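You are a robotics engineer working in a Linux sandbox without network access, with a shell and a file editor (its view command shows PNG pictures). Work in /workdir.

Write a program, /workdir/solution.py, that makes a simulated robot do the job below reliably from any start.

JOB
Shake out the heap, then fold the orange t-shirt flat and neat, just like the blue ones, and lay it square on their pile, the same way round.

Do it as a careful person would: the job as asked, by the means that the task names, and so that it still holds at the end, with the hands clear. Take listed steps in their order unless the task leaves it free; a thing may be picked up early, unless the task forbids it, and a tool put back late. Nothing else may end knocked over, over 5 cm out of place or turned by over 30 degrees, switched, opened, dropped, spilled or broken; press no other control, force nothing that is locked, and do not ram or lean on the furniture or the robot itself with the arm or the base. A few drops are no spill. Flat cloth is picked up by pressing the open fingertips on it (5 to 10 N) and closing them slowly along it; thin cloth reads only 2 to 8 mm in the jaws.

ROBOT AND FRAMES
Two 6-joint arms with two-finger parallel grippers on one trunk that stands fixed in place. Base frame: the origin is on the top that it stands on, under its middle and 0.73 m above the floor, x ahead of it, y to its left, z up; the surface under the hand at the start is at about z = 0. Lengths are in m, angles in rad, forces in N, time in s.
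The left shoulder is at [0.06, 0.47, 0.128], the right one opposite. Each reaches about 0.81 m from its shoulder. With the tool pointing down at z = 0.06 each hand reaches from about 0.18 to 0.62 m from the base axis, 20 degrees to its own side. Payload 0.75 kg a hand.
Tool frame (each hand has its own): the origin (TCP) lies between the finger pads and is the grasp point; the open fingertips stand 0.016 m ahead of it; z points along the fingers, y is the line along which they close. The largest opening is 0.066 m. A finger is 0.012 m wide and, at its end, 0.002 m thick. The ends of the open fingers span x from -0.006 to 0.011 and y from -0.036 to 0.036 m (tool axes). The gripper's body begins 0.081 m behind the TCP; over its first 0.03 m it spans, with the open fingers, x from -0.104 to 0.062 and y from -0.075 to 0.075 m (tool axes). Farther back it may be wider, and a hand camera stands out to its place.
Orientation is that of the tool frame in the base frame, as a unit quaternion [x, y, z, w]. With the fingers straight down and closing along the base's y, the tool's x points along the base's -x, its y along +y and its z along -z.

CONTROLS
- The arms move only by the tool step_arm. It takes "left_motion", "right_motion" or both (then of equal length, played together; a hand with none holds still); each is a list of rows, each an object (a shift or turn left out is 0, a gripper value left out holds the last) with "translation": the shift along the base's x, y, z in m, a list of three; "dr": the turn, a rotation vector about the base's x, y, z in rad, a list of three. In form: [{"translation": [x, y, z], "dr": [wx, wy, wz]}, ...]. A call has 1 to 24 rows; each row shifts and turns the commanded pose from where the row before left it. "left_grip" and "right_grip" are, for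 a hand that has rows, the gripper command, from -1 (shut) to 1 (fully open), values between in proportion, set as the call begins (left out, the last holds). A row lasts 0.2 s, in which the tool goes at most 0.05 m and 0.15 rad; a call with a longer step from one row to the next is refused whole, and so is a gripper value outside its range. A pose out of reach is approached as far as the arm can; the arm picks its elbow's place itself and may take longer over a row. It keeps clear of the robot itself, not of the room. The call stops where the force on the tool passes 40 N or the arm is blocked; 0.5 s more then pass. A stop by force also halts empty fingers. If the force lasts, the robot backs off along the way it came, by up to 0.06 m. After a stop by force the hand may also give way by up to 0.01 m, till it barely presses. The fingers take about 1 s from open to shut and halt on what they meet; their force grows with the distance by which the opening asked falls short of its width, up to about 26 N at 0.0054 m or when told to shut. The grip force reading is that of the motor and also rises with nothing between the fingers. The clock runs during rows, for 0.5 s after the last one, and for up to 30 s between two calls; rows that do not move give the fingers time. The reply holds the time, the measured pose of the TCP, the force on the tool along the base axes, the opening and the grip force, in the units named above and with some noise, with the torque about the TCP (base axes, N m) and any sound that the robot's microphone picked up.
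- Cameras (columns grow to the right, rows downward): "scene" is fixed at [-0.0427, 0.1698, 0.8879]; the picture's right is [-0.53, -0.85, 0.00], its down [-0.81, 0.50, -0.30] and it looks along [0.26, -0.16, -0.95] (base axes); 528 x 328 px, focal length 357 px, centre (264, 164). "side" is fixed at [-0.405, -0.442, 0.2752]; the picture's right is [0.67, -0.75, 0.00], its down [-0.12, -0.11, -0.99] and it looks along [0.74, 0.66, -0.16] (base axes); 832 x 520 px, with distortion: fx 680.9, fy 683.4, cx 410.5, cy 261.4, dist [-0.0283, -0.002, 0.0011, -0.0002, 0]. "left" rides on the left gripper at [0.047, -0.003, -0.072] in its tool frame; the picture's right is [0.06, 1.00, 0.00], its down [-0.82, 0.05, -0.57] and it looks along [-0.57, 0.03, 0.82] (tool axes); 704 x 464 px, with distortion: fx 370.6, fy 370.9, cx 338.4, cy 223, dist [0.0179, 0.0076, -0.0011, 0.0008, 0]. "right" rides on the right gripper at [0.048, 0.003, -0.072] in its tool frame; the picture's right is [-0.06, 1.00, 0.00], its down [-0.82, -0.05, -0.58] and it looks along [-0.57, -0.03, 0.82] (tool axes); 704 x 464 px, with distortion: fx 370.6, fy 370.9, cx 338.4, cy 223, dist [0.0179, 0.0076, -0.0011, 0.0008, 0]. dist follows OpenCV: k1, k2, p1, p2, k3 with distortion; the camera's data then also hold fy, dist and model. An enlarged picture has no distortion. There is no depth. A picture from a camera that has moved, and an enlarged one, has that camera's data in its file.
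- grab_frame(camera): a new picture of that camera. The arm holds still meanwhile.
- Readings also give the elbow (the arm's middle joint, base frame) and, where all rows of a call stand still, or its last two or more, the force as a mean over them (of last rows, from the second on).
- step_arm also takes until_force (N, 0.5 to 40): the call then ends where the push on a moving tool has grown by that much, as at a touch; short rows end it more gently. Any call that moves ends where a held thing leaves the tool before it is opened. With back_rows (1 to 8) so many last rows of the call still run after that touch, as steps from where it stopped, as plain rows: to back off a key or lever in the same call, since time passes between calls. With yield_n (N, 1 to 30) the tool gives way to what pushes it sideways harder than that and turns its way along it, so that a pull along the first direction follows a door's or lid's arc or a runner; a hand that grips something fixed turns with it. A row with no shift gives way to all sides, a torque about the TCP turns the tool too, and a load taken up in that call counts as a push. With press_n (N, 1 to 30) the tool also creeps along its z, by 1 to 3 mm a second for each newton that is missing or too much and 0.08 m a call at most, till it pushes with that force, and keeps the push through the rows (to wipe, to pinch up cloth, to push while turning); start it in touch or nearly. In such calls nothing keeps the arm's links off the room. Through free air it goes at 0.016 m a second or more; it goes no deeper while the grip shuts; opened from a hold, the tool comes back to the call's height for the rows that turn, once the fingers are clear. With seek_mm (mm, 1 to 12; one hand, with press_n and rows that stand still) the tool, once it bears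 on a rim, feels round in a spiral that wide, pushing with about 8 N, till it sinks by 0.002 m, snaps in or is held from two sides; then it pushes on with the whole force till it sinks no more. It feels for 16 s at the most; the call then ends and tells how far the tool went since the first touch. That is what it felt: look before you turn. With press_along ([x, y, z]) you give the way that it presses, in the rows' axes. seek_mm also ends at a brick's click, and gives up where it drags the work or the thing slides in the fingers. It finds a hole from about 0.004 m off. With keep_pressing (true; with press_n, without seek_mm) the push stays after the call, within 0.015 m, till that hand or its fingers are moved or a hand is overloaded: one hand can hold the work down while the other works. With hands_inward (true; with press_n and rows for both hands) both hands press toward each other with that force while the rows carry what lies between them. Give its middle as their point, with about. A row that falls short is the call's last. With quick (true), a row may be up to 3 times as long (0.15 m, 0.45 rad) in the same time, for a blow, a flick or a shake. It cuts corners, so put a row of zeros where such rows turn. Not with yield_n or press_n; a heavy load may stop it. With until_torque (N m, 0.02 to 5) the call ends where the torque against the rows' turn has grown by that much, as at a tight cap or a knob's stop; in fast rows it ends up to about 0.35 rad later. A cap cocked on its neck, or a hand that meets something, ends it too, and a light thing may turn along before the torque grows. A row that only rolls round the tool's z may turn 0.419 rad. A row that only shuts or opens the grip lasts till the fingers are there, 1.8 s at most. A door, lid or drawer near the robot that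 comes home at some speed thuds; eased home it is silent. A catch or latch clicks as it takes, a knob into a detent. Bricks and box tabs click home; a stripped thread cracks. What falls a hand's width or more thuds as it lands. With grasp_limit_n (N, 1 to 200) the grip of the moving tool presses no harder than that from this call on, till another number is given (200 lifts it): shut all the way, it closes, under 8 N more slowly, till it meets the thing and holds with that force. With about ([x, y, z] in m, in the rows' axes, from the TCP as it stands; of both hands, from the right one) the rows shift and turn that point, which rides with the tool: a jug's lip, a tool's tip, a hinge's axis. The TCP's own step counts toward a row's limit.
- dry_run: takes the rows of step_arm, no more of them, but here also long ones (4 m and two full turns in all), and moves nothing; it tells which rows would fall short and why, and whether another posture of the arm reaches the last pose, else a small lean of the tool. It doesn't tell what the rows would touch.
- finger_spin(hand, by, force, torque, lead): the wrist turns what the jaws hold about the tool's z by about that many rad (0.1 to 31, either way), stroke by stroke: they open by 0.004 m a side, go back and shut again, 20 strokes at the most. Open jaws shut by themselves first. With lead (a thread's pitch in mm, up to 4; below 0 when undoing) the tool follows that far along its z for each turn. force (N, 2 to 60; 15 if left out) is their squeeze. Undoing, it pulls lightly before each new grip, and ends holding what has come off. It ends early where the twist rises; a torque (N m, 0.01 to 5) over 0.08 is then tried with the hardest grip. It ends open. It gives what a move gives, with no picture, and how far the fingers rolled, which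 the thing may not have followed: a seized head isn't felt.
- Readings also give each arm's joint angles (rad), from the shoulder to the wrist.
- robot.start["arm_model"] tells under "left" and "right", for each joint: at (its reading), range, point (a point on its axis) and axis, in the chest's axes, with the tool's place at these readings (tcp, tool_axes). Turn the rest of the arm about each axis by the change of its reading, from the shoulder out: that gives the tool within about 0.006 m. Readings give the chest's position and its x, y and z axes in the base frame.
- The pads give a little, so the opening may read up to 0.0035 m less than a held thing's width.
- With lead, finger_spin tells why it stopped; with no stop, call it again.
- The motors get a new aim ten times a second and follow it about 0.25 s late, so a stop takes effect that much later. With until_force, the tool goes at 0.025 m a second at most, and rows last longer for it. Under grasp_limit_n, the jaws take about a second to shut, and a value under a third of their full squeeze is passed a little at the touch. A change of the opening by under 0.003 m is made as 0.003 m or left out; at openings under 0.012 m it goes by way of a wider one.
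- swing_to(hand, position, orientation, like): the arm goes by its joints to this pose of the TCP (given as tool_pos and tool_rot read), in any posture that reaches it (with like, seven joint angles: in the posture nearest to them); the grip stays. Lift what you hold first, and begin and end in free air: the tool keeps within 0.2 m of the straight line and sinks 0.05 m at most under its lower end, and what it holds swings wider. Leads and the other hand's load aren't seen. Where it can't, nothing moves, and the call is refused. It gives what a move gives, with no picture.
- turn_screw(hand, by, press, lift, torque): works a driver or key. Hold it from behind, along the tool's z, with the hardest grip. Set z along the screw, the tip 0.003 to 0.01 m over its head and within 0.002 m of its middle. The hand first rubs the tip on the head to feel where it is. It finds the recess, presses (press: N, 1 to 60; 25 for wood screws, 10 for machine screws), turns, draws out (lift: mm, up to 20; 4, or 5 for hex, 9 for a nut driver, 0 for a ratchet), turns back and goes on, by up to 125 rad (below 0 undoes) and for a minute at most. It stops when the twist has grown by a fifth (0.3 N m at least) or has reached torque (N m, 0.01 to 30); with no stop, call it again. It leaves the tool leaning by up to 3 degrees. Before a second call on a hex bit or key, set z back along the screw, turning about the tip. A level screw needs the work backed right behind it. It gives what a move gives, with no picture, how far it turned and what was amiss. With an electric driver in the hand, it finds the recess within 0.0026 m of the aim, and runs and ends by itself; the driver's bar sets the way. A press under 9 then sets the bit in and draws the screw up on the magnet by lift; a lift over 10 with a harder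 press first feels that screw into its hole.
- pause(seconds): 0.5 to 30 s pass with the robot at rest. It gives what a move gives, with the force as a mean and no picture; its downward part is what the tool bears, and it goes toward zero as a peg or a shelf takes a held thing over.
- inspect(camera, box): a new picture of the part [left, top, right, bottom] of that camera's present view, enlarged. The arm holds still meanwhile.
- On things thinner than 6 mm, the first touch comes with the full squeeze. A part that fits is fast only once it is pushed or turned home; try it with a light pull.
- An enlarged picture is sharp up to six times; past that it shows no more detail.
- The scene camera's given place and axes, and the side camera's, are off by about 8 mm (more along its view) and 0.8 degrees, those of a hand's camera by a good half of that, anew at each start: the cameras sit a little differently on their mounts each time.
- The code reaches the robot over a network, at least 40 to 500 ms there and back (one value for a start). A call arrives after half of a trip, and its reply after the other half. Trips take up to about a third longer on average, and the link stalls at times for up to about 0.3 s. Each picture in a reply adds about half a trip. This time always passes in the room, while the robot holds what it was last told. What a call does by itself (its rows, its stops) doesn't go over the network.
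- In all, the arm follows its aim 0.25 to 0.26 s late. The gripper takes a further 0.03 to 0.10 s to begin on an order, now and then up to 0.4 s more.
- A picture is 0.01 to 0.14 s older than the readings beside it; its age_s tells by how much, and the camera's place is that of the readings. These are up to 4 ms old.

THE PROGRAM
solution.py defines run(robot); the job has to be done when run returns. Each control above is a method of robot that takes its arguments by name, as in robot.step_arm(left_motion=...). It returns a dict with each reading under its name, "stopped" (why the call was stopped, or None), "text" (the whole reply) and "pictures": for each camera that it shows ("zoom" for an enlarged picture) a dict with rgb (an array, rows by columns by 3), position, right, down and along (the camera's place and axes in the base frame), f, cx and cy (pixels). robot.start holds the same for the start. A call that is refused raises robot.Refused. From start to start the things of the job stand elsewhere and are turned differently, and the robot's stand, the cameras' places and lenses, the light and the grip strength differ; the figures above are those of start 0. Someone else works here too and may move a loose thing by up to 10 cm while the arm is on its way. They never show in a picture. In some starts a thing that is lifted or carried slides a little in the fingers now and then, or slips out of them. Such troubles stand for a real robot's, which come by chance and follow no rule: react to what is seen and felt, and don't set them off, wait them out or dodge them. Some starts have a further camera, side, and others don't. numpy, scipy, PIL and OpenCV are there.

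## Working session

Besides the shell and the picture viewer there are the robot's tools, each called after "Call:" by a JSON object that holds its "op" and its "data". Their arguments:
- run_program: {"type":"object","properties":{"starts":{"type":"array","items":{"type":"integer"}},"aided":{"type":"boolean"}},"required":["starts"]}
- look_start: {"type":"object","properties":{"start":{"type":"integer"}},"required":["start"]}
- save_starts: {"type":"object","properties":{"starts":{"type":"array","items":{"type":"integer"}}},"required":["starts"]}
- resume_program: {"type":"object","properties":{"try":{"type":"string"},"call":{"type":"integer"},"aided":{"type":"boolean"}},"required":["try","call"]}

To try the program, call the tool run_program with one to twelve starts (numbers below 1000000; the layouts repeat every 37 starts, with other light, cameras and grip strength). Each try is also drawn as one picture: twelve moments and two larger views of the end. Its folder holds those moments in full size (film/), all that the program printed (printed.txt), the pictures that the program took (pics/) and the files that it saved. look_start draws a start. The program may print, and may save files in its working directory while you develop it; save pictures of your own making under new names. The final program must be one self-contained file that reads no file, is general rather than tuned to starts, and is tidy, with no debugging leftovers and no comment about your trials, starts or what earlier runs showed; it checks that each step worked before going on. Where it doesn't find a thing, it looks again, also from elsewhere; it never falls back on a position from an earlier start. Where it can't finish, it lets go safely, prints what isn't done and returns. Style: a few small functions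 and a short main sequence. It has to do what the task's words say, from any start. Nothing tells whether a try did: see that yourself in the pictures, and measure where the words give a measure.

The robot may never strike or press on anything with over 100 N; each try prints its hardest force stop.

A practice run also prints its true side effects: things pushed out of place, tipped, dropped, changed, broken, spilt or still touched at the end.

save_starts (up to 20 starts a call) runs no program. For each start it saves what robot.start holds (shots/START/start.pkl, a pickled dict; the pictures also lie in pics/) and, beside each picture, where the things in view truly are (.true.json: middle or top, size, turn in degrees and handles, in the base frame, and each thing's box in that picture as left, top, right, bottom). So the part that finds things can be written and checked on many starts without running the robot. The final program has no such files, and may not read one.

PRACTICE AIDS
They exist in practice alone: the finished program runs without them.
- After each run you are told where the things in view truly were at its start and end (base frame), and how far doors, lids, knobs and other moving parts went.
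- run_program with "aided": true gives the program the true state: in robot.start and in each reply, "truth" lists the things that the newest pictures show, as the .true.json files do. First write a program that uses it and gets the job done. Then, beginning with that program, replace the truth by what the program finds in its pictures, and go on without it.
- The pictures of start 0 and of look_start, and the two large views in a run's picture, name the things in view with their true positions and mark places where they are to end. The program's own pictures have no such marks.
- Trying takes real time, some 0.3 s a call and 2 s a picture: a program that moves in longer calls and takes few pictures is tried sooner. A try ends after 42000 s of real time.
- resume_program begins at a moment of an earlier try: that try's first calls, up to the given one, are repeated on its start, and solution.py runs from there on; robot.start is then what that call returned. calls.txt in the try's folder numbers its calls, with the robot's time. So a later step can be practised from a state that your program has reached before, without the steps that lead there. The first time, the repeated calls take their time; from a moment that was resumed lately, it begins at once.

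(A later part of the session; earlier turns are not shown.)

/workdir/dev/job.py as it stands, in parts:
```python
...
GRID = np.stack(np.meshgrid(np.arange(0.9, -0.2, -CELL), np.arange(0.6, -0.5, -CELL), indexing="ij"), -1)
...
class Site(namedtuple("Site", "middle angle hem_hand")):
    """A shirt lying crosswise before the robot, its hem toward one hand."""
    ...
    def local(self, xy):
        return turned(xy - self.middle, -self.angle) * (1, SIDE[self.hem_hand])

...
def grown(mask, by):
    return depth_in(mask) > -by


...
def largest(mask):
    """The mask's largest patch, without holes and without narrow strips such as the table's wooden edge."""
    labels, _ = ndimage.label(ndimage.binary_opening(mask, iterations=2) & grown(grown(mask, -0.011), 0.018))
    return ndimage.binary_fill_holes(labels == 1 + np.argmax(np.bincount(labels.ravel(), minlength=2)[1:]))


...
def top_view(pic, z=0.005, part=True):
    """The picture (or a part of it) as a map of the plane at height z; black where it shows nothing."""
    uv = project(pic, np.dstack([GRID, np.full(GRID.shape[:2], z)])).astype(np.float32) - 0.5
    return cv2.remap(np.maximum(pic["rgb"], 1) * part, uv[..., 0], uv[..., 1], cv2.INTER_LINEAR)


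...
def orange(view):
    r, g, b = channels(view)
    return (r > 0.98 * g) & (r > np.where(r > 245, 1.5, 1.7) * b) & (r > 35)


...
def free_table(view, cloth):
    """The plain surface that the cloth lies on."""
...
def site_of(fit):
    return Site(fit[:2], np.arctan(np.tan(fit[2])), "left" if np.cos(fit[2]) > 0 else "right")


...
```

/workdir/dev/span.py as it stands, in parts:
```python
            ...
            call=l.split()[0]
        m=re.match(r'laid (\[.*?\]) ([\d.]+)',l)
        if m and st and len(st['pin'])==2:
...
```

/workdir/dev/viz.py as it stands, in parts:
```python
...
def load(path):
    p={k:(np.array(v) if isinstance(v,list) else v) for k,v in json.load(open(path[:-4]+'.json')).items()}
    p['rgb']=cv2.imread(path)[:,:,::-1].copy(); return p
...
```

```bash
cd /workdir; sed -n 420,800p dev/job.py
```

```text
class Arms:
    """Both arms, moved by the places of their fingertips."""

    def __init__(self, robot):
        self.robot, self.now = robot, robot.start
        self.aim = {h: self.measured(h) for h in HANDS}
        self.offset = {h: np.zeros(2) for h in HANDS}  # from the scene camera's map to each hand's own

    def measured(self, hand):
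        turn, joints = Rotation.from_quat(self.now[hand + "_tool_rot"]), self.now[hand + "_joint angles"]
        ahead = turn.apply([0, 0, 1])
        tilt = np.arctan2(norm(ahead[:2]), -ahead[2]) * heading(direction(ahead))
        yaw = np.unwrap([SIDE[hand] * (joints[-1] - joints[0]), direction((tilted(-tilt) * turn).apply([-1, 0, 0]))])[1]
        return np.array([*self.now[hand + "_tool_pos"] + TIP * ahead, yaw, *tilt])

    def tip(self, hand):
        return self.measured(hand)[:3] - at(self.offset[hand], 0)

    def holds(self, hand, least=0.0004):
        return least < self.now[hand + "_finger_gap"] < 0.025

    def pose(self, hand, xy, z, yaw=None, tilt=(0, 0)):
        tip = at(xy + self.offset[hand], z)
        if SIDE[hand] * tip[1] < 0:
            tip[0] = max(tip[0], PAST_POLE)
        return np.array([*tip, *within_reach(tip - SHOULDER[hand], yaw, tilt)])

    def withdrawn(self, hand, by):
        return moved(self.aim[hand], -by * fingers(self.aim[hand][4:]))

    def shifted(self, hand, by):
        return reachable(hand, moved(self.aim[hand], by))

    def parked(self, hand):
        return self.pose(hand, (0.29, 0.42 * SIDE[hand]), 0.18)

    def call(self, rows, ends, gap, **options):
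        grips = {} if gap is None else {h + "_grip": 2 * gap / FULL_GAP - 1 for h in rows}
        self.now = self.robot.step_arm(**{h + "_motion": r for h, r in rows.items()}, **grips, **options)
        pressed = np.array(options.get("press_along", (0, 0, 0)))
        for h in ends:
            pose = self.measured(h)
            ends[h] = moved(ends[h], ((pose - ends[h])[:3] @ pressed + 0.006) * pressed)
            sag = 0.01 if rows[h][-1]["translation"][2] < -0.01 else 0.05  # friction holds a rising arm low
            lag = np.clip(ends[h] - pose, (-0.01, -0.01, -0.01, -0.1, -0.1, -0.1), (0.01, 0.01, sag, 0.1, 0.1, 0.1))
            self.aim[h] = pose if self.now["stopped"] else pose + lag
        require(not self.now["stopped"], self.now["stopped"])
        require(all(norm((ends[h] - self.aim[h])[:2]) < 0.03 for h in ends), "an arm fell short of its aim")

    def go(self, paths, gap=None, step=0.049, **options):
        """Lead each hand through its list of poses, the hands keeping time with each other."""
        rows, poses = {h: [] for h in paths}, {h: [self.aim[h]] for h in paths}
        for i in range(max(map(len, paths.values()))):
            legs = {h: (poses[h][-1], path[min(i, len(path) - 1)]) for h, path in paths.items()}
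            longest = 8 * norm([steps_between(*leg, 8) for leg in legs.values()], axis=3).max((0, 2))
            count = 1 + int(max(longest / (step, max(0.145, 3 * step))))
            for h, leg in legs.items():
                rows[h] += [{"translation": d.tolist(), "dr": w.tolist()} for d, w in zip(*steps_between(*leg, count))]
                poses[h] += list(np.linspace(*leg, count + 1)[1:])
        if step > 0.05:
            options["quick"] = True
        for i in range(0, max(map(len, rows.values())), 24):
            self.call({h: rows[h][i:i + 24] for h in paths}, {h: poses[h][:i + 25][-1] for h in paths}, gap, **options)

    def carry(self, paths, **options):
        self.go(paths, **options)
        require(all(map(self.holds, paths)), "the cloth slipped from the fingers")

    def settle(self, poses):
        """Make up for what the soft joints have left of the way to these poses."""
        with suppress(Setback):
            for _ in range(4):
                rest = {h: np.clip(pose - self.measured(h), -0.02, 0.02)[:3] for h, pose in poses.items()}
                if np.abs(list(rest.values())).max() < 0.004 or any(norm(self.now[h + "_ft_force"]) > 30 for h in poses):
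                    break
                self.go({h: 2 * [moved(self.aim[h], rest[h])] for h in poses})

    def apart(self):
        return (self.tip("left") - self.tip("right"))[:2]

    def tauten(self):
        """Draw the hands apart until the cloth between them is taut."""
        across = heading(direction(self.apart()))
        self.go({h: [moved(self.aim[h], 0.01 * SIDE[h] * across)] for h in HANDS})
        self.go({"left": 20 * [self.aim["left"]]}, press_n=5, press_along=at(across, 0).tolist())

    def let_go(self, hands=HANDS, gap=0.035, brush=None):
        """Open the fingers and draw them back, or on by the shift brush to wipe the held edge flat; then park."""
        paths = {}
        for h in hands:
            back = -fingers(self.aim[h][4:])
            clear = 0.04 * back if brush is None else at(brush, 0.012)
            paths[h] = [self.shifted(h, by) for by in (0.001 * back, 0.002 * back, clear / 2, clear, clear + 0.01 * back + (0, 0, 0.06))] + [self.parked(h)]
        self.go(paths, gap, 0.09)

    def picture(self, hand):
        """The hand camera's picture, with a mask of the part that is clear of the fingers."""
        pic = dict(self.robot.grab_frame(camera=hand)["pictures"][hand])
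        u, v = project(pic, self.measured(hand)[:3])
        rows, columns = np.indices(pic["rgb"].shape[:2])[..., None]
        between = (5 * self.now[hand + "_finger_gap"] - 0.06) * pic["f"] + 0.3 * np.maximum(rows - v, 0)
        return {**pic, "clear": (rows < v - 0.11 * pic["f"]) | (abs(columns - u) < between)}

    def sight(self, hand, xy, cloth, colour=orange, z=0.005):
        """Match the hand camera's view of the cloth near xy with the map, and so correct that hand's offset."""
        pic = self.picture(hand)
        found = colour(top_view(pic, z))
        known = grown(top_view(pic, z, pic["clear"]).any(2), -0.003) & (norm(GRID - xy - self.offset[hand], axis=2) < 0.08)
        if found[known].sum() < 60:
            return
        steps = np.arange(-0.04, 0.041, CELL)
        shifts = np.stack(np.meshgrid(steps, steps), -1).reshape(-1, 2)
        wrong = (sample(cloth, GRID[known][::3] - self.offset[hand] - shifts[:, None]) != found[known][::3]).mean(1)
        best = np.argmin(wrong + 30 * np.sum(shifts ** 2, 1))
        slant = (xy + self.offset[hand] - pic["position"][:2]) / (pic["position"][2] - z)
        doubt = np.clip(norm(slant) - 0.7, 0, 1) * (shifts[best] @ slant) / (slant @ slant)  # seen aslant, raised cloth seems farther off
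        if wrong[best] < 0.2:
            self.offset[hand] = np.clip(self.offset[hand] + shifts[best] - doubt * slant, -0.05, 0.05)
        note("sight", hand, xy.round(3), self.offset[hand].round(3), round(wrong[best], 3))

    def over(self, hand, spot, z, back=0.0):
        xy, yaw, *tilt = spot
        pose = self.pose(hand, xy, z, yaw, *tilt)
        if reach(hand, xy + self.offset[hand]) > 0.59:  # only fingers that close across their lean both meet the table
            level = self.pose(hand, xy, z)[3]
            pose = self.pose(hand, xy, z, level + np.pi * np.fix((pose[3] - level) / 2.2), *tilt)
        return reachable(hand, moved(pose, -back * fingers(pose[4:])))

    def hover(self, spots, gap, z=0.0):
        self.go({h: [self.over(h, s, z + up, 0.05) for up in (0.07, 0.025)] for h, s in spots.items()}, gap, 0.07)

    def press(self, paths, gap=None, step=0.049, force=6):
        self.go(paths, gap, step, press_n=force, press_along=[0, 0, -1])

    def touch(self, spots, z=0.0):
        """Press the open fingertips on each hand's (place, yaw, tilt)."""
        for slack in (0.0, 0.01):
            low = {h: z + slack + np.interp(reach(h, s[0]), (0.55, 0.72), (0.004, 0.022)) for h, s in spots.items()}
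            with suppress(Setback):
                self.go({h: [self.over(h, s, low[h] + 0.03)] for h, s in spots.items()})
                return self.press({h: [self.over(h, s, low[h] + up) for up in [0.012] + 6 * [0]] for h, s in spots.items()})

    def pinch(self, spots, z=0.0):
        """Touch the spots and close the fingers; True if all hold cloth."""
        self.touch(spots, z)
        for _ in range(2):
            with suppress(Setback):
                self.press({h: [self.withdrawn(h, 0.0004 * i) for i in range(1, 6)] for h in spots}, 0)
                break
        return all(map(self.holds, spots))

    def creep(self, goals):
        """Slide the fingertips along the table to these places."""
        for move in (partial(self.press, force=3), self.go, self.go):
            with suppress(Setback):
                return move({h: [self.shifted(h, at(xy + self.offset[h] - self.aim[h][:2], 0.002))] for h, xy in goals.items()}, step=0.0035)

    def slip_out(self, hands, z, gap=0.027):
        """Open the hands at the height z and draw their lower fingers out from under the cloth; then park."""
        self.go({h: 2 * [self.shifted(h, (0, 0, z - self.aim[h][2]))] for h in hands})
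        way = (0, 0.001), (0, 0.002), (0, 0.003), (0.075, 0.028)
        self.go({h: [self.shifted(h, at(-by * heading(direction(self.aim[h][4:])), up)) for by, up in way] for h in hands}, gap, 0.02)
        self.let_go(hands, gap)

    def take(self, spots, cloth, gap=0.036, least=0.0004):
        """Pinch the cloth at each hand's spot, again where the jaws hold less than least."""
        for _ in range(3):
            self.hover(spots, gap)
            for h, (xy, *_) in spots.items():
                self.sight(h, xy, cloth)
            self.pinch(spots)
            spots = {h: (further_in(cloth, xy, 0.004), *rest) for h, (xy, *rest) in spots.items() if not self.holds(h, least)}
            if not spots:
                return True
            self.go({h: [self.withdrawn(h, by) for by in (0.005, 0.012)] for h in spots}, gap)
        return False


# ---------------------------------------------------------------- spreading

def far_tip(table, cloth, hand, origin):
    """A spot just inside that end of the cloth which is farthest from origin."""
    cloth = cloth & table.can_pinch(hand, GRID)
    require(cloth.any(), "the shirt is out of reach")
    return further_in(cloth, GRID[cloth][norm(GRID[cloth] - origin, axis=1).argmax()], 0.016)


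def trail(arms, table, hand, length):
    """Let the shirt hang from one hand and draw it out on the table toward that hand's side."""
    y = min(length - 0.33, 0.06)
    way = (-0.08, 0.3), (y, length + 0.03), (y - 0.05, length - 0.05), (-0.2, 0.15), (0.2 - length if length < 0.5 else -0.33, 0.13)
    arms.carry({hand: [arms.pose(hand, (table.lane + 0.04 * (y < -0.3), -y * SIDE[hand]), z) for y, z in way]}, step=0.07)


def take_far_tip(arms, table, hand, origin):
    for _ in range(3):
        cloth, _ = table.look()
        spot = far_tip(table, cloth, hand, origin)
        note("tip", spot)
        require(not arms.holds(OTHER[hand]) or norm(spot - arms.tip(OTHER[hand])[:2]) > 0.25, "the shirt hangs bunched up")
        if arms.take({hand: (spot, None)}, cloth, 0.04):
            return
        arms.let_go([hand])
    raise Setback("the end of the shirt could not be picked up")


def lean_back(xy):
    """A tilt that keeps the wrist out in front while the fingertips come close to the robot."""
    return np.clip((xy[0] - 0.1) / HAND_LENGTH, -0.45, 0), 0


def shake_and_lay(arms, ends, far_end, angle):
    """Shake the shirt and draw it onto the table against the heading angle, from far_end to the hands' ends."""
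    away = heading(angle)
    drops = {h: (far_end - ends[h]) @ away for h in HANDS}

    def hanging(h, ahead, above):
        return at(ends[h] + (drops[h] + ahead) * away, drops[h] + above)

    def lead(way, step):
        arms.carry({h: [arms.pose(h, p[:2], p[2], angle - SIDE[h] * np.pi / 2, lean_back(p)) for p in way(h)] for h in HANDS}, step=step)
    run_up = max(a for a in np.arange(-0.2, 0.11, 0.01) if a == -0.2 or all(norm(hanging(h, a, 0.04) - SHOULDER[h]) < 0.75 for h in HANDS))
    lead(lambda h: [hanging(h, run_up - 0.16, 0.06)], 0.07)
    lead(lambda h: [hanging(h, run_up - 0.09 - 0.08 * (i % 2), 0.09 - 0.05 * (i % 2)) for i in range(5)], 0.13)
    lead(lambda h: [hanging(h, run_up, 0.04), hanging(h, run_up, 0.02), at(ends[h] + 0.05 * away, 0.06), at(ends[h], 0.03)], 0.049)


def put_down(arms):
    middle = (arms.tip("left") + arms.tip("right")) / 2
    arms.go({h: [moved(arms.aim[h], at(0.05 * (middle - arms.tip(h)), -0.018))] for h in HANDS})
    arms.let_go()


def loosen(arms, table):
    """Pick up the heap by its middle, be it on the table or on the pile, and draw it out. Returns the hand used."""
    spot = GRID.reshape(-1, 2)[np.argmax(depth_in(table.look()[0]))]
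    on_table = sample(table.free, spot)
    if not on_table:
        camera = arms.robot.start["pictures"]["scene"]["position"]
        spot = spot + (camera[:2] - spot) * (PILE_TOP + 0.02) / camera[2]
    hand = "right" if on_table and reach("right", spot) < 0.7 else min(HANDS, key=lambda h: reach(h, spot))
    for z in (0.05, 0) if on_table else (0.062, 0.056):
        arms.hover({hand: (spot, None)}, 0.04, z)
        if arms.pinch({hand: (spot, None)}, z):
            break
    arms.carry({hand: [arms.shifted(hand, (0, 0, 0.22))]})
    trail(arms, table, hand, 0.38)
    arms.let_go([hand])
    return hand


def shake_out(arms, table):
    """Go hand over hand to two far ends of the shirt, shake it between them and lay it down."""
    site, (cloth, _) = table.shaking_site, table.look()
    origin = (table.lane, 0.4 * SIDE[loosen(arms, table)]) if area(cloth & table.free) < 0.05 else (-0.5, 0)
    take_far_tip(arms, table, "right", origin)
    trail(arms, table, "right", 0.53)
    take_far_tip(arms, table, "left", (table.lane, -0.4))
    span = min(0.52, norm(arms.apart()) + 0.45 * arms.tip("right")[2])
    note("span", round(span, 3))
    shake_and_lay(arms, {h: site.point(-0.11, SIDE[h] * span / 2) for h in HANDS}, site.point(0.24, 0), site.angle)
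    put_down(arms)


def open_side(table, cloth, fit, holds, hands):
    """How badly these holds on the flat shirt lie for the hands (1 is too bad), and the hands' spots."""
    d, normal = past_fold(fit, holds)
    doubled = np.sum(abs(d[:, 0]) * (sample(PATTERN, holds - 2 * d * normal + MAP_MIDDLE) > -0.01))
    buried = sum(abs(sample(depth_in(cloth), placed(fit, RIM[norm(RIM - q, axis=1) < 0.06]))).mean() for q in holds)
    spots, misses = zip(*(table.hold_near(cloth, h, p) for h, p in zip(hands, placed(fit, holds))))
    trouble = 5 * (doubled + buried + sum(misses)) + 1.5 * max(0, max(map(reach, hands, spots)) - 0.55)
    crowded = norm(spots[0] - spots[1]) < 0.26 or SIDE[hands[0]] * (spots[0] - spots[1])[1] < -0.15
    return trouble + crowded, {h: (p, direction(q - p)) for h, p, q in zip(hands, spots, spots[::-1])}


def take_side(arms, table, site):
    """Pinch one side of the shirt; of one laid at a site, the far side. Returns the hem's hand and the holds, or None.

    Held by the shoulder it is laid flatter than by the sleeve."""
    for _ in range(2):
        cloth, view = table.look()
        if area(cloth) < 0.07:
            return None
        hidden = table.hidden(cloth, view) | (site.local(GRID)[..., 0] < -0.08 if site else False)
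        (fit, cost), front_up, choices = fit_shirt(cloth, hidden, site), shows_print(view, cloth), []
        note("fit", fit.round(3).tolist(), round(cost, 2), "area", round(area(cloth), 3), "flaw", round(flaw(cloth, hidden, fit, cost)[0], 2), front_up)
        for side, hands, holds in product([SIDE[site_of(fit).hem_hand]] if site else (1, -1), (HANDS, HANDS[::-1]), (BY_SLEEVE, BY_SHOULDER)):
            trouble, spots = open_side(table, cloth, fit, holds * (side, 1), hands)
            lands_on_front = front_up == (side == SIDE[hands[0]])
            rolled_up = site and norm(spots["left"][0] - spots["right"][0]) < norm(holds[0] - holds[1]) - 0.06
            if trouble < 1 and not rolled_up:
                note("side", side, hands[0], holds is BY_SLEEVE, lands_on_front, round(trouble, 2))
                choices.append((trouble + 0.3 * (holds is BY_SLEEVE) - 0.12 * lands_on_front, spots, hands[0], holds))
        if cost > (1.9 if site else 1.25) or not choices:
            return None
        _, spots, hem_hand, holds = min(choices, key=lambda choice: choice[0])
        if arms.take(spots, cloth):
            return hem_hand, holds
        arms.let_go()
    return None


def lay_sideways(arms, site, holds, pinched, slant):
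    """Shake the shirt, its held side drawn taut from the length pinched, and lay it at the site.

    By slant, the hem's hand is held higher, so that the shoulders do not roll in."""
    ends = np.array([site.point(0.02 - a, b) for a, b in holds])
    full = norm(ends[0] - ends[1])
    note("hold", holds is BY_SLEEVE, round(pinched, 3))
    ends = ends.mean(0) + np.clip(full, pinched + 0.01, pinched + 0.028) / full * (ends - ends.mean(0))
    shake_and_lay(arms, dict(zip(site.hands(), ends)), site.point(0.265, -0.128), site.angle - slant * SIDE[site.hem_hand])


def lay_to_fold(arms, table, site, holds, tolerance):
    """Lay the shirt, held by one side, at the site. Returns where it lies, and whether flat on its front."""
    pinched, slant = norm(arms.apart()), 0.17 if holds is BY_SLEEVE else 0.03
    for _ in range(2):
        lay_sideways(arms, site, holds, pinched, slant)
        cloth, view = table.look()
        hidden = table.hidden(cloth, view) | (site.local(GRID)[..., 0] < -0.1)
        fit, cost = fit_shirt(cloth, hidden, site)
        laid, (rumpled, at_hem) = site_of(fit), flaw(cloth, hidden, fit, cost)
        astray = max(norm(laid.local(arms.tip(h)[:2]) - (0.02 - a, b)) for h, (a, b) in zip(laid.hands(), holds))
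        note("laid", fit.round(3).tolist(), round(cost, 2), "s", slant, "flaw", round(rumpled, 2), "astray", round(astray, 3), "print", shows_print(view, cloth), "apart", round(norm(arms.apart()), 3))
        foldable = astray < 0.075 and pinched > norm(holds[0] - holds[1]) - 0.015 - 0.02 * tolerance and not shows_print(view, cloth)
        if not foldable or not tolerance < rumpled < 2.5:
            break
        slant += -0.06 if at_hem else 0.08
    return laid, foldable and rumpled < tolerance


# ---------------------------------------------------------------- folding

def crease(table, site, sign):
    """The line (slope and distance from the middle) of the folded edge on one side of the shirt, or None."""
    cloth, view = table.look()
    a, b = site.local(edge_points(cloth, table.hidden(cloth, view))).T
    on = (abs(sign * a - 0.11) < 0.045) & (abs(b - 0.02) < 0.19)
    return stats.theilslopes(sign * a[on], b[on], method="joint")[:2] if on.sum() > 6 and np.ptp(b[on]) > 0.08 else None


def fold_side(arms, table, site, holds, sign, line):
    """Turn the held side of the shirt (the far one if sign is 1) over, until it creases at the distance line from the middle."""
    def pose(hand, a, b, z, turn):
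        xy = site.point(sign * a, b)
        return arms.pose(hand, xy, z, site.yaw(hand), sign * max(0.19 * turn, sign * lean_back(xy)[0]) * heading(site.angle))
    ends, paths = {}, {}
    for h, held, taken_up in zip(site.hands(), holds[:, 0], (0.014, 0.025 if holds is BY_SLEEVE else 0.014)):
        a, b = site.local(arms.tip(h)[:2])
        held = min(held, abs(a) + 0.04)
        ends[h] = np.array([2 * line - held + taken_up + 0.015 * (sign < 0), b])
        paths[h] = [pose(h, np.interp(np.cos(t), (-1, 1), (ends[h][0], abs(a))), b, 0.016 + 0.6 * (held - line) * np.sin(t), t)
                    for t in np.linspace(0, np.pi, 6)[1:]]
    arms.carry(paths, step=0.045)
    least = {h: end + (0.012, 0) for h, end in ends.items()}  # a narrower flap springs open
    for _ in range(3):
        found = crease(table, site, sign)
        excess = {h: np.clip(np.polyval(found, 0.8 * b) - line, (a - least[h][0]) / 1.6, 0.02) if found else 0.0 for h, (a, b) in ends.items()}
        note("crease", sign, round(line, 3), found and np.round(found, 3), {h: round(x, 3) for h, x in excess.items()})
        if max(map(abs, excess.values())) < 0.004:
            break
        ends = {h: end - (1.6 * excess[h], 0) for h, end in ends.items()}
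        arms.carry({h: [pose(h, *end, z, np.pi) for z in (0.03, 0.016, 0.016)] for h, end in ends.items()})
    arms.let_go(brush=-sign * 0.035 * heading(site.angle))


def fold_far_side(arms, table, site, tolerance):
    """Fold in the second side, unless the shirt shows itself rumpled. Returns where it then lies, or None."""
    for _ in range(3):
        cloth, view = table.look()
        hidden = table.hidden(cloth, view)
        fit, cost = fit_shirt(cloth, hidden, site, HALF_WIDTH)
        site, excess = site_of(fit), fit[4] - HALF_WIDTH
        trouble, spots = open_side(table, cloth, fit, BY_SLEEVE * (SIDE[site.hem_hand], 1), site.hands())
        note("fit", fit.round(3).tolist(), round(cost, 2), "area", round(area(cloth), 3), "flaw", round(flaw(cloth, hidden, fit, cost)[0], 2), "far", round(trouble, 2))
        if trouble > 1 or max(flaw(cloth, hidden, fit, cost)[0], abs(excess) / 0.012) > tolerance + 0.35:
            return None
        if arms.take(spots, cloth):
            fold_side(arms, table, site, BY_SLEEVE, 1, HALF_WIDTH - 0.4 * excess)
```

```bash
cd /workdir; sed -n 800,1200p dev/job.py
```

```text
            fold_side(arms, table, site, BY_SLEEVE, 1, HALF_WIDTH - 0.4 * excess)
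            return site
        arms.let_go()
    return None


def spread_and_fold_sides(arms, table):
    """Shake the shirt and turn it over until it lies flat on its front, then fold in both sides."""
    site, turns = None, 0
    for tolerance in np.linspace(0.6, 1.5, 22):
        taken = turns < 5 and take_side(arms, table, site)
        if not taken:
            site, turns = None, 0
            shake_out(arms, table)
            continue
        (hem_hand, holds), turns = taken, turns + 1
        site, flat = lay_to_fold(arms, table, table.sites[hem_hand], holds, tolerance)
        if not flat:
            put_down(arms)
            continue
        fold_side(arms, table, site, holds, -1, HALF_WIDTH)
        strip = fold_far_side(arms, table, site, tolerance)
        if strip:
            return strip
    raise Setback("the shirt would not lie flat")


def slide(arms, hand, site, goal, spot=(0, 0), z=0.0):
    """Press the open fingers on the shirt, at this spot of its site, and slide it to the goal."""
    turn, xy = goal.angle - site.angle, site.point(*spot)
    spots = {hand: (xy, direction(xy - SHOULDER[hand][:2]) - turn / 2)}
    arms.hover(spots, FULL_GAP, z)
    arms.touch(spots, z + 0.004)
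    height, yaw = arms.aim[hand][2:4]
    arms.press({hand: [arms.pose(hand, goal.point(*spot), height, yaw + turn)]}, step=0.02)
    arms.let_go([hand], FULL_GAP)


def squared(cloth, site):
    """The site, turned little from the given one, of the rectangle round the cloth, and that rectangle's size."""
    points = GRID[cloth]
    site = min((site._replace(angle=site.angle + turn) for turn in np.arange(-0.78, 0.79, 0.01)),
               key=lambda s: np.ptp(np.percentile(s.local(points[::3]), (1, 99), axis=0), axis=0).prod())
    low, high = np.percentile(site.local(points), (0, 100), axis=0)
    return site._replace(middle=site.point(*(low + high) / 2)), high - low + CELL


def corner(cloth, site, side, end, inside):
    """The spot, in the site's axes, that lies so far inside one side and one end of the cloth."""
    a, b = (site.local(GRID[cloth]) * (side, end)).T
    line = np.percentile(a[abs(np.percentile(b, 97) - 0.03 - b) < 0.015], 98) + 0.004 - inside[0]
    return np.array([line, np.percentile(b[abs(line - a) < 0.008], 99) + 0.002 - inside[1]]) * (side, end)


def edge_grip(hand, across, inward, pitch):
    """The tilt of a hand on an edge that runs along across from the right hand: inward along it, and by pitch to its left."""
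    return turned(np.array([-SIDE[hand] * inward, pitch]), across)


def fold_in_half(arms, table, site):
    """Slide the hem to where both hands reach it, draw the shirt back by it, and lay it on the shoulders."""
    far, near = site.hem_hand, OTHER[site.hem_hand]
    goal = Site((0.21, -0.135 * SIDE[far]) - arms.offset[near], 0.04, far)
    slide(arms, near, site, goal, (0, -0.13))
    cloth, _ = table.look()
    site, size = squared(cloth, goal)
    note("strip", site.middle.round(3), round(site.angle, 3), size.round(3), "fill", round(area(cloth) / size.prod(), 2))
    require(0.19 < size[0] < 0.24 and size[1] > 0.45, "the sides are not folded in neatly")
    across, sides, inward = site.angle + np.pi * (far == "right"), {near: -1, far: 1}, {near: 0.1, far: 0.45}
    holds = {h: corner(cloth, site, side, 1, (0.024, 0.018)) for h, side in sides.items()}
    spots = {h: (site.point(*q), site.angle, edge_grip(h, across, inward[h], -0.12)) for h, q in holds.items()}
    require(arms.take(spots, cloth, 0.045, 0.0015), "the hem could not be picked up")
    starts = np.array([site.local(arms.tip(h)[:2]) for h in sides])
    wider = sum(side * (holds[h] - corner(cloth, site, side, -1, (0.032, 0.058)))[0] for h, side in sides.items())

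    def lead(way):
        paths = {h: [arms.pose(h, site.point(*q[i]), z, site.angle, edge_grip(h, across, inward[h], pitch)) for q, z, pitch in way]
                 for i, h in enumerate(sides)}
        arms.carry(paths, step=0.045)
        arms.settle({h: path[-1] for h, path in paths.items()})
    lead([(starts + (0, 0.03), 0.04, 0), (starts + (0, 0.18), 0.06, -0.2)])
    starts += (0, 0.18)
    shoulder = corner(table.look()[0], site, 1, -1, (0.032, 0.058))
    way = shoulder - holds[far] - (0, 0.18)
    note("way", way.round(3), round(wider, 3))
    way = np.clip(way, (-0.05, -0.44), (0.05, -0.33))
    ends = starts[1] + way + turned(starts - starts[1], direction(way) + np.pi / 2)
    ends[0, 0] += np.clip(wider, 0.008, 0.03)  # a slack hem lets the front come taut when the sides are gripped
    lead([(starts + part * (ends - starts), z, pitch) for part, z, pitch in ((0.2, 0.15, 0), (0.5, 0.17, 0.2), (0.78, 0.135, 0.5), (0.95, 0.07, 0.6), (1, 0.022, 0.6))])
    arms.let_go(brush=site.point(0, -0.035) - site.middle)
    return site


def side_grip(hand, middle, across, turn, dip, grip=(0, 0)):
    """The pose of a hand that has one side of the folded shirt between its fingers, the shirt turned over by turn.

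    The fingertips are at grip (outward, toward the fold) from middle."""
    inward, to_fold = at(-SIDE[hand] * heading(across), 0), at(np.cos(turn) * heading(across + np.pi / 2), -np.sin(turn))
    tip, (c, s) = middle - grip[0] * inward + grip[1] * to_fold, heading(SKEW[hand])
    ahead = c * inward + s * to_fold
    tilt = np.array(within_reach(tip - SHOULDER[hand], None, (np.arccos(-ahead[2]) - dip) * heading(direction(ahead)))[1:])
    yaw = direction(tilted(-tilt).apply(SIDE[hand] * (c * to_fold - s * inward)))
    return np.array([*tip, np.unwrap([across + SIDE[hand] * (np.pi / 2 - turn), yaw])[1], *tilt])


def spot_fingers(arms, cloth):
    """Correct the hands' offsets by where the tips of their upper fingers show against the cloth."""
    view = top_view(arms.robot.grab_frame(camera="scene")["pictures"]["scene"], 0.044)
    notches = grown(grown(largest(orange(view) & grown(cloth, 0.03)), 0.03), -0.034) & ~orange(view)
    for h in HANDS:
        ahead = heading(direction(arms.aim[h][4:]))
        tip = arms.tip(h)[:2] + 0.01 * ahead
        finger = GRID[notches & (norm(GRID - tip, axis=2) < 0.035)]
        if len(finger) > 15 and sample(depth_in(view.any(2)), tip) > 0.035:
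            arms.offset[h] = arms.offset[h] + tip - finger[np.argsort(finger @ ahead)[-10:]].mean(0)
            note("finger", h, len(finger), (tip - finger[np.argsort(finger @ ahead)[-10:]].mean(0)).round(3), arms.offset[h].round(3))


def scoop(arms, cloth, edges, across, depths):
    """Slide each hand's lower finger, the way it points, under an edge of the folded shirt, and close on it."""
    def place(h, depth):
        return edges[h] + turned(np.array([-SIDE[h] * depth, (max(depth, 0.018) - 0.046) * np.tan(SKEW[h])]), across)
    poses = {h: side_grip(h, at(edges[h], 0.02), across, 0, STEEP) for h in HANDS}
    spots = {h: (place(h, -0.012), pose[3], pose[4:]) for h, pose in poses.items()}
    arms.hover(spots, 0.05, 0.021)
    arms.touch(spots, 0.021)
    for depth in (0.018, 0.033):
        arms.creep({h: place(h, depth) for h in HANDS})
        spot_fingers(arms, cloth)
    arms.creep({h: place(h, depths[h]) for h in HANDS})
    look(arms)
    arms.go({h: 5 * [arms.aim[h]] for h in HANDS}, 0)


def take_shoulders(arms, table, site):
    """Grip all layers at both sides of the folded shirt, just short of its hem. Returns each hand's distance from the fold."""
    depths = {"left": 0.046, "right": 0.05}
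    for _ in range(3):
        cloth, _ = table.look()
        site, size = squared(cloth, site)
        note("packet", site.middle.round(3), round(site.angle, 3), size.round(3), "fill", round(area(cloth) / size.prod(), 2))
        require(all(abs(size - (0.215, 0.255)) < 0.025), "the shirt is not folded to the size of the others")
        across, b = site.angle % np.pi, np.clip(2 * size[1] - 0.445, 0.065, 0.09) - size[1] / 2
        row = GRID[cloth & (abs(site.local(GRID)[..., 1] - b) < 0.01)]
        scoop(arms, cloth, {h: site.point(site.local(row[np.argmax(SIDE[h] * row @ heading(across))])[0], b) for h in HANDS}, across, depths)
        if all(arms.holds(h, ALL_LAYERS) for h in HANDS):
            drops = {h: size[1] / 2 - 0.015 - site.local(arms.tip(h)[:2])[1] for h in HANDS}
            way = (0, 0.036, STEEP), (0.015, 0.087, LEVEL)
            arms.carry({h: [side_grip(h, at(arms.measured(h)[:2] + by * heading(across + np.pi / 2), z), across, 0, dip) for by, z, dip in way]
                        for h in HANDS}, step=0.012)
            with suppress(Setback):
                arms.tauten()
            return drops
        depths = {h: depth + 0.012 * (not arms.holds(h, ALL_LAYERS)) for h, depth in depths.items()}
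        arms.slip_out(HANDS, 0.035, 0.036)
    raise Setback("the folded shirt could not be picked up")


def turn_collar_away(arms, table, site, pile):
    """Slide the folded shirt round to where each hand gets at one side, the left one clear of the pile."""
    middles = np.linspace((0.245, -0.04), (0.19, -0.18), 15)
    middle = middles[np.argmin(np.maximum(pile.local(middles + (0.14, 0.23))[:, 0], -0.16))]
    hand = OTHER[site.hem_hand]
    goal = Site(middle - arms.offset[hand], 1.78 - np.pi * (site.hem_hand == "right"), site.hem_hand)
    for _ in range(3):
        site, _ = squared(table.look()[0], site)
        if abs(site.angle - goal.angle) < 0.14:
            break
        slide(arms, hand, site, goal)
        site = goal
    return site


def lay_on_pile(arms, table, site, pile):
    """Lift the shirt by its shoulders, which turns its front up, and draw it onto the pile, the fold first."""
    drops = take_shoulders(arms, table, turn_collar_away(arms, table, site, pile))
    arms.offset = {h: np.zeros(2) for h in HANDS}
    drop, uneven = (drops["left"] + drops["right"]) / 2, np.arcsin((drops["right"] - drops["left"]) / norm(arms.apart()))
    held, across = (arms.tip("left") + arms.tip("right"))[:2] / 2, direction(arms.apart()) - uneven
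    grips = {h: (norm(arms.apart()) / 2 - 0.004) * heading(SIDE[h] * uneven) for h in HANDS}
    note("span", round(norm(arms.apart()), 3), round(drop, 3), round(uneven, 2))
    look(arms)

    def shortfall(x, y, z, *turns):
        arm = side_grip("right", (x, y, z), *turns, LEVEL, grips["right"])[:3] - SHOULDER["right"]
        return at(arm, 0) * max(0, 1 - FARTHEST / norm(arm))

    def both(x, y, z, angle, turn):
        middle = (x, y, z) - shortfall(x, y, z, angle, turn)
        return [side_grip(h, middle, angle, min(turn, most), LEVEL, grips[h]) for h, most in zip(HANDS, (np.pi, np.inf))]

    def lead(way):
        paths = dict(zip(HANDS, zip(*(both(*w) for w in way))))
        for rest in (0, -1, -1):  # a stretched arm may cut a move short
            with suppress(Setback):
                arms.carry({h: path[rest:] for h, path in paths.items()}, step=0.04)
                return {h: path[-1] for h, path in paths.items()}
            require(all(map(arms.holds, HANDS)), "the folded shirt slipped from the fingers")
        raise Setback("the arms did not get to the pile")

    def rising(b, z, angle, turn):
        return [*held + b * heading(across + np.pi / 2), z, angle, turn]

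    def landing(ahead, up, turn, swing=0.0):
        return [*pile.point(0, 0.12 + (ahead - 1) * drop), PILE_TOP + up * drop, pile.angle - 0.02 + swing, turn]
    end = landing(0, 0.22, np.pi)
    short = norm(shortfall(*end))  # the left hand makes up for it alone, which swings the shirt back
    swing = 2.5 * short * (short > 0.015)
    note("short", round(short, 3))
    lead([rising(0.01, 0.13, across, 0.6), rising(0.03, 0.2, min(across, 1.7), 1.25), rising(0, 0.1 + drop, 1.45, 1.7)])
    look(arms)
    lead(np.linspace(rising(0, 0.1 + drop, 1.45, 1.7), landing(0.9, 1.25, 1.9), 5)[1:])
    look(arms)
    beyond = min(3.95, 1.85 + WRIST_ROLL + arms.now["right_joint angles"][-1])
    lead([landing(0.9, 1.25, 2.6), landing(0.9, 1.25, beyond)])  # this tips a drooping collar back off the chest
    look(arms)
    arms.settle(lead([landing(1, 1.25, 2.6), landing(1.1, 1.2, 2)]))
    look(arms)
    arms.settle(lead([landing(1.08, 0.95, 2.05), landing(0.6, 0.7, 2.4, swing / 2), landing(0.2, 0.45, 2.9, swing), landing(0, 0.33 if swing else 0.22, np.pi, swing)]))
    look(arms)
    if swing:
        arms.slip_out(["right"], PILE_TOP + 0.058)
        pose = side_grip("left", end[:3], *end[3:], LEVEL, grips["left"])
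        arms.carry({"left": [moved(pose, (0, 0, 0.01))]}, step=0.01)
        arms.settle({"left": pose})
        look(arms)
    arms.slip_out(["left"] if swing else HANDS, PILE_TOP + 0.058)


def survey(arms, xy, z):
    """The left hand's view from above xy, as a map of the plane at height z."""
    yaw = direction(xy - SHOULDER["left"][:2]) + WRIST_ROLL  # rolled over and leaning out, its camera looks straight down
    pose = arms.pose("left", xy - arms.offset["left"] + 0.04 * heading(yaw), 0.42, yaw, -0.76 * heading(yaw))
    arms.go({"left": 2 * [pose]}, FULL_GAP, 0.1)
    return top_view(arms.robot.grab_frame(camera="left")["pictures"]["left"], z)


def bulk(patch, like):
    """The site and size of a folded shirt, leaving aside what sticks out."""
    site, _ = squared(patch, like)
    low, high = np.percentile(site.local(GRID[patch]), (4, 96), axis=0)
    return site._replace(middle=site.point(*(low + high) / 2)), (high - low) / 0.92


def pile_from_above(arms):
    """The site of the top blue shirt in the left hand's view, the fold taking the place of the hem."""
    for angle in (-0.5, 0.1, -1.1):
        xy = SHOULDER["left"][:2] + 0.53 * heading(angle)
        for _ in range(4):
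            view = survey(arms, xy, PILE_TOP - 0.005)
            top = largest(blue(view))
            if area(top) < 0.008:
                break
            seen, size = bulk(top, Site(xy, 0.0, "right"))
            note("blue", seen.middle.round(3), size.round(3))
            if norm(seen.middle - xy) < 0.015 and 0.03 < area(top) < 0.07:
                seams = ndimage.gaussian_gradient_magnitude(np.log(channels(view)[2] + 1), 1.5)
                ways = [seen._replace(angle=seen.angle + turn * np.pi / 2) for turn in (-1, 0, 1, 2)]
                note("collar", [round(100 * seams[norm(GRID - way.point(0, -0.055), axis=2) < 0.03].mean(), 2) for way in ways])
                return max(ways, key=lambda way: seams[norm(GRID - way.point(0, -0.055), axis=2) < 0.03].mean())
            xy = seen.middle
    raise Setback("the blue pile was not found")


def find_pile(arms):
    """The pile's site as it is seen from above, and as measured from close by."""
    kept, arms.offset["left"] = arms.offset["left"], np.zeros(2)
    seen = pile = pile_from_above(arms)
    top = filled(np.array([pile.point(*q) for q in np.vstack([FOLDED, FOLDED[::-1] * (-1, 1)])]))
    corners = []
    for q, turn, z in (FOLDED[3], -0.8, 0.1), (FOLDED[3], -0.8, 0.055), (FOLDED[1], 0.3, 0.055):
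        xy, yaw = pile.point(*q), pile.angle + turn
        arms.go({"left": [arms.pose("left", xy - (0.02 + 0.5 * z) * heading(yaw), PILE_TOP + up, yaw) for up in (0.13, z)]}, step=0.07)
        arms.sight("left", xy, top, blue, PILE_TOP - 0.005)
        corners.append(xy + arms.offset["left"])
    arms.go({"left": [arms.shifted("left", (0, 0, 0.06)), arms.parked("left")]}, step=0.09)
    arms.offset["left"] = kept
    pile = pile._replace(angle=pile.angle + direction((pile.local(corners[1]) - pile.local(corners[2]))[::-1]) - direction((FOLDED[3] - FOLDED[1])[::-1]))
    pile = pile._replace(middle=pile.middle + corners[1] - pile.point(*FOLDED[3]))
    note("pile", pile.middle.round(3), round(np.degrees(pile.angle), 1), "seen", seen.middle.round(3), round(seen.angle, 3))
    return seen, pile


def is_neat(view, cloth, site, size):
    """Whether the shirt is a smooth rectangle as large as the blue ones, its print in the middle and its collar flat."""
    sun, by_collar = chest_print(view, cloth), norm(GRID - site.point(0, -0.11), axis=2) < 0.08
    sticks_out, off_middle = np.max(abs(site.local(GRID[cloth])) - size / 2), norm(site.local(GRID[sun].mean(0)) - (0, 0.072))
    chest = wrinkles(view, grown(cloth, -0.016) & ~grown(sun, 0.008) & ~by_collar)
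    shoulders = wrinkles(view, grown(cloth, -0.022) & (site.local(GRID)[..., 1] < -0.03))
    note("neat out %.3f fill %.2f wr %.3f col %.3f mid %.3f" % (sticks_out, area(cloth) / size.prod(), chest, shoulders, off_middle))
    square = sticks_out < 0.016 and area(cloth) > 0.9 * size.prod() and all(abs(size - PILE_SIZE) < 0.02)
    return square and chest < 0.038 and shoulders < 0.052 and off_middle < 0.017


def square_up(arms, seen, pile, misses):
    """Make sure from above that the shirt lies neatly on the pile, sliding it if need be; its first miss is added to misses."""
    for slides in range(3):
        view = survey(arms, seen.middle, PILE_TOP + 0.015)
        arms.go({"left": [arms.parked("left")]}, step=0.1)
        cloth = grown(grown(largest(orange(view)), 0.06), -0.06)  # with the print, which may show pale
        require(area(cloth) > 0.03 and shows_print(view, cloth), "the shirt does not lie face up on the pile")
        site, size = bulk(cloth, seen)
        shift, turn = site.middle - seen.middle, site.angle - seen.angle
        off_edges = max(abs(seen.local(site.middle)) + abs(size - PILE_SIZE) / 2) + 0.05 * abs(turn)
        note("result", seen.local(site.middle).round(3), round(turn, 3), size.round(3), "edge %.3f blue %.4f" % (off_edges, area(largest(blue(view)))))
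        look(arms)
        if not slides:
            misses.append(np.clip([*shift, turn], (-0.02, -0.02, -0.1), (0.02, 0.02, 0.1)))
        require(is_neat(view, cloth, site, size), "the shirt on the pile is not neat")
        if off_edges < 0.02 + 0.0015 * slides and area(largest(blue(view))) < 0.009:
            return
        if slides < 2:
            beyond = 0.017 * heading(direction(shift))  # the arm and the layers both give
            leading = (0.05, 0.02) * heading(direction(site.local(seen.middle)))  # pulled, the cloth does not ruck up
            slide(arms, "left", Site(pile.middle + shift, pile.angle + turn, "right"), Site(pile.middle - beyond, pile.angle, "right"), leading, PILE_TOP + 0.006)
    raise Setback("the shirt is not square on the pile")


def look(arms): pass


def start_over(arms):
    """Bring what the hands still hold to the middle of the table, and let go."""
    for holding in (False, True):
        hands = [h for h in HANDS if arms.holds(h) == holding]
        with suppress(Setback):
            if hands and holding:
                arms.go({h: [arms.shifted(h, (0, 0, max(0, 0.3 - arms.aim[h][2])))] + [arms.pose(h, (0.22, 0.1 * SIDE[h]), z) for z in (0.4, 0.12)] for h in hands})
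        with suppress(Setback):
            if hands:
                arms.let_go(hands)


def run(robot):
    arms, table, misses, setbacks = Arms(robot), None, [np.zeros(3)], []
    with suppress(Setback):
        arms.go({h: [arms.pose(h, (0.3, 0.52 * SIDE[h]), 0.24)] for h in HANDS})
    while len(setbacks) < 20 and arms.now["time_s"] < 2400:
        try:
            table = table or Table(arms)
            if len(setbacks) > 1 and setbacks[-1] == setbacks[-2]:
                loosen(arms, table)
            site = fold_in_half(arms, table, spread_and_fold_sides(arms, table))
            seen, pile = find_pile(arms)
            *shift, turn = 0.5 * np.sum(misses, 0)
            lay_on_pile(arms, table, site, Site(pile.middle - shift, pile.angle - turn, pile.hem_hand))
            square_up(arms, seen, pile, misses)
            return print("Done: the orange shirt lies folded on the pile.")
        except (Setback, robot.Refused) as setback:
            print("Setback:", setback)
            note("SETBACK", setback)
            setbacks.append(str(setback))
            start_over(arms)
    print("Not done: the orange shirt does not lie neatly folded on the pile.")
```

```bash
cd /workdir; cat dev/fits.py; echo ------; cat dev/lays.py; echo ------; cat dev/spy.py; echo -----; cat dev/hook.py; echo ----; cat dev/keep; cat dev/build; ls runs | tail -30; nproc; df -h . | tail -1
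```

```text
"""fits.py RUNGLOB [width [cols [kinds]]]: each look with its logged fit drawn in, a start to a row"""
import sys,re; sys.path.insert(0,'/workdir/dev')
import viz,glob,json
from job import *
W=int(sys.argv[2]) if len(sys.argv)>2 else 260; cols=int(sys.argv[3]) if len(sys.argv)>3 else 6; kinds=tuple((sys.argv[4] if len(sys.argv)>4 else 'fit,laid').split(','))
ims=[];L=[]
for r in sum([sorted(glob.glob('/workdir/runs/'+g)) for g in sys.argv[1].split(',')],[]):
    pics=[p for p in sorted(glob.glob(r.replace('runs','keep')+'/*_scene.png') or glob.glob(r+'/pics/*_scene.png'))]; lines=open(r+'/log.txt').readlines()
    k=len(pics)-sum('camera=scene' in l and 'grab' in l for l in lines)-1
    for l in lines:
        if 'grab_frame camera=scene' in l: k+=1; n=l.split()[0]
        if l.startswith(kinds) and not re.search(r'/[12] flaw|/0.0[24]/',l):
            o=top_view(viz.load(pics[k]))[:,:,::-1].copy(); m=re.match(r'(fit|laid) (\[.*?\])',l)
            if m:
                for q in cells(placed(np.array(json.loads(m[2])),along(OUTLINE,0.02))): cv2.circle(o,(int(q[1]),int(q[0])),1,(0,255,0),-1)
            ims.append(o[170:470,130:470]); L.append(f"{r.split('start')[1]}#{n} {l.split()[0]} "+(' '.join(l.split(']')[1].split()[:3 if ' s ' in l else 1]) if m else ''))

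viz.sheet(ims,cols,'/workdir/pics/m0.png',size=(W,W*300//340),labels=L)
------
import sys,glob,re,numpy as np,collections
S=collections.defaultdict(list)
for d in sorted(sum((glob.glob('/workdir/runs/'+p) for p in sys.argv[1].split(',')),[])):
    n=int(d.split('start')[1])%37; shift=2 if n in(9,31) else 1 if n in(0,1,4,12,17,19,24,25,30) else 0
    out=[];sites=[]
    for l in open(d+'/log.txt'):
        if l.startswith('site'): sites.append(l.split(None,2)[2].strip())
        if l.startswith('hold'): _,v,p=l.split(); v='V' if v=='True' else 'S'; p=float(p)
        if re.match(r'span 0.[3-9]',l): out.append('|')
        if l.startswith('laid'):
            f=eval(l[5:l.index(']')+1]); a=l[l.index(']')+1:].split(); hem='L' if np.cos(f[2])>0 else 'R'; fl=float(a[4]); pr=a[8]=='True'
            out.append(f"{hem}{v}{p*100:.0f}:{fl:.1f}{'p' if pr else ''}")
            if p>(0.31 if v=='V' else 0.36): S[hem,v,min(shift,1),pr].append(fl)
    print(d[-12:],shift,' '.join(out)); 
    if len(sys.argv)>2: print('     ',sites[1:])
for k in sorted(S): print(k,len(S[k]),np.median(S[k]).round(2),np.mean(np.array(S[k])<0.75).round(2))
------
"""Development wrapper: logs each call to log.txt instead of printing."""
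import time, json, numpy as np
class Spy:
    def __init__(s, robot, limit=1e9):
        s.limit=limit
        s.r=robot; s.start=robot.start; s.Refused=robot.Refused; s.f=open('log.txt','w',buffering=1); s.n=0; s.t0=time.time(); s.truth=None; s.last=robot.start
        s.see(robot.start)
    def see(s,r):
        for t in r.get('truth') or []:
            if 'orange' in t['name']:
                s.truth=t; s.note('   TRUTH',json.dumps({k:t[k] for k in t if k not in('name','box')}))
            if 'blue' in t['name'] and t['centre'][2]>0.035 and (t['centre'],t['yaw'])!=s.__dict__.get('blue'):
                s.blue=t['centre'],t['yaw']; s.note('   BLUE',json.dumps(s.blue))
    def note(s,*a): print(*a,file=s.f)
    def __getattr__(s,name):
        fn=getattr(s.r,name)
        def w(**k):
            if time.time()-s.t0>s.limit and name=='step_arm': raise TimeoutError
            r=fn(**k); s.n+=1
            d={a:(len(b) if a.endswith('motion') else (round(b,2) if isinstance(b,float) else b)) for a,b in k.items() if a!='press_along'}
            m=f"{s.n} {name} {' '.join(f'{a}={b}' for a,b in d.items())} w={time.time()-s.t0:.0f}".replace('_motion','')
            if 'left_tool_pos' in r:
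                s.last=r; m+=f" t={r['time_s']}"
                for h in ('left','right'):
                    if h+'_motion' in k: m+=f" {h[0].upper()}{r[h+'_tool_pos']} F{r[h+'_ft_force']} q={r[h+'_joint angles'][6]:.1f} n={r[h+'_gripper_force']:.0f} g={r[h+'_finger_gap']}"
                x=[l for l in r['text'].split('\n') if not l.startswith(('left_','right_','chest','time_s','stops so')) and 'joints allow' not in l]
                if x: m+=' !! '+' | '.join(x)[:260]
            s.note(m); s.see(r); return r
        return w
-----


# ---- development wrapper
import traceback
_run=run
def run(robot):
    global note,look,take_side,square_up
    robot=Spy(robot,limit=WALL); note=robot.note
    look=lambda a:[robot.grab_frame(camera=c) for c in("side","scene") if c in robot.start["pictures"]]
    ts,sq=take_side,square_up
    def take_side(*a):
        if time.time()-robot.t0>WALL-2000: raise TimeoutError
        return ts(*a)
    def square_up(*a):
        try: sq(*a); note('ACCEPTED')
        except Setback as e:
            if time.time()-robot.t0>WALL-3000: note('REJECTED',e); raise TimeoutError
            raise
        require(time.time()-robot.t0>WALL-3000,'trying the redo')
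    try: _run(robot); look(None)
    except Exception: note('EXC',traceback.format_exc()[-400:])
----
#!/bin/bash
# keep RUN: copy a run's scene and hand pictures to a place that survives
cd /workdir; for d in runs/$1*; do k=keep/$(basename $d); mkdir -p $k; cp -n $d/pics/* $k/ 2>/dev/null; done; du -sh keep
#!/bin/bash
cd /workdir; (cat dev/job.py; echo; tail -n +2 dev/spy.py; echo "WALL=$1"; cat dev/hook.py) > solution.py
045_start136
045_start138
045_start142
045_start144
045_start145
045_start147
046_start148
046_start150
046_start153
046_start155
046_start157
046_start158
046_start161
046_start164
046_start165
046_start169
046_start178
046_start182
047_start188
047_start190
047_start191
047_start194
047_start197
047_start200
047_start203
047_start207
047_start210
047_start216
047_start219
047_start220
2
/dev/vda        252G  8.5G   73G  11% /
```

```bash
cd /workdir; cat > dev/layset.py <<'E'
"""layset.py RUNGLOB: collect lays (cloth, hidden, view, site, fit) into /tmp/lays.pkl"""
import sys,re,pickle; sys.path.insert(0,'/workdir/dev')
import viz,glob,json
from job import *
D=[]
for r in sum([sorted(glob.glob('/workdir/runs/'+g)) for g in sys.argv[1].split(',')],[]):
    pics=sorted(glob.glob(r.replace('runs','keep')+'/*_scene.png')); lines=open(r+'/log.txt').readlines()
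    k=len(pics)-sum('camera=scene' in l and 'grab' in l for l in lines)-1
    free=None; sites={}
    for l in lines:
        if 'grab_frame camera=scene' in l:
            k+=1; n=l.split()[0]
            if free is None:
                view=top_view(viz.load(pics[k])); heap=largest(orange(view)&(GRID[...,0]>-0.03)); clutter=grown(orange(view)&~grown(heap,0.016),0.004); free=free_table(view,heap)
        if l.startswith('site'):
            p=np.array(l[l.index('[')+1:l.index(']')].split(),float); sites[l.split()[1]]=Site(p[:2],p[2],l.split()[1])
        if l.startswith('hold'): hold=l.split()[1:]
        if l.startswith('laid'):
            f=np.array(json.loads(re.match(r'laid (\[.*?\])',l)[1])); a=l[l.index(']')+1:].split()
            if float(a[4])>2.2: continue
            view=top_view(viz.load(pics[k])); cloth=largest(orange(view)&~clutter); site=sites[site_of(f).hem_hand]
            hidden=grown(~free|(view.max(2)<0.6*np.median(view[free&~cloth&view.any(2)])),0.006)|(site.local(GRID)[...,0]<-0.1)
            D.append(dict(name=r[-12:].replace('start','').strip('/')+'#'+n,view=view,cloth=cloth,hidden=hidden,site=tuple(site),fit=f,cost=float(a[0]),flaw=float(a[4]),pr=a[8]=='True',hold=hold))
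pickle.dump(D,open('/tmp/lays.pkl','wb')); print(len(D))
E
timeout 500 python3 dev/layset.py '045*,046*,047*'
```

```text
132
```

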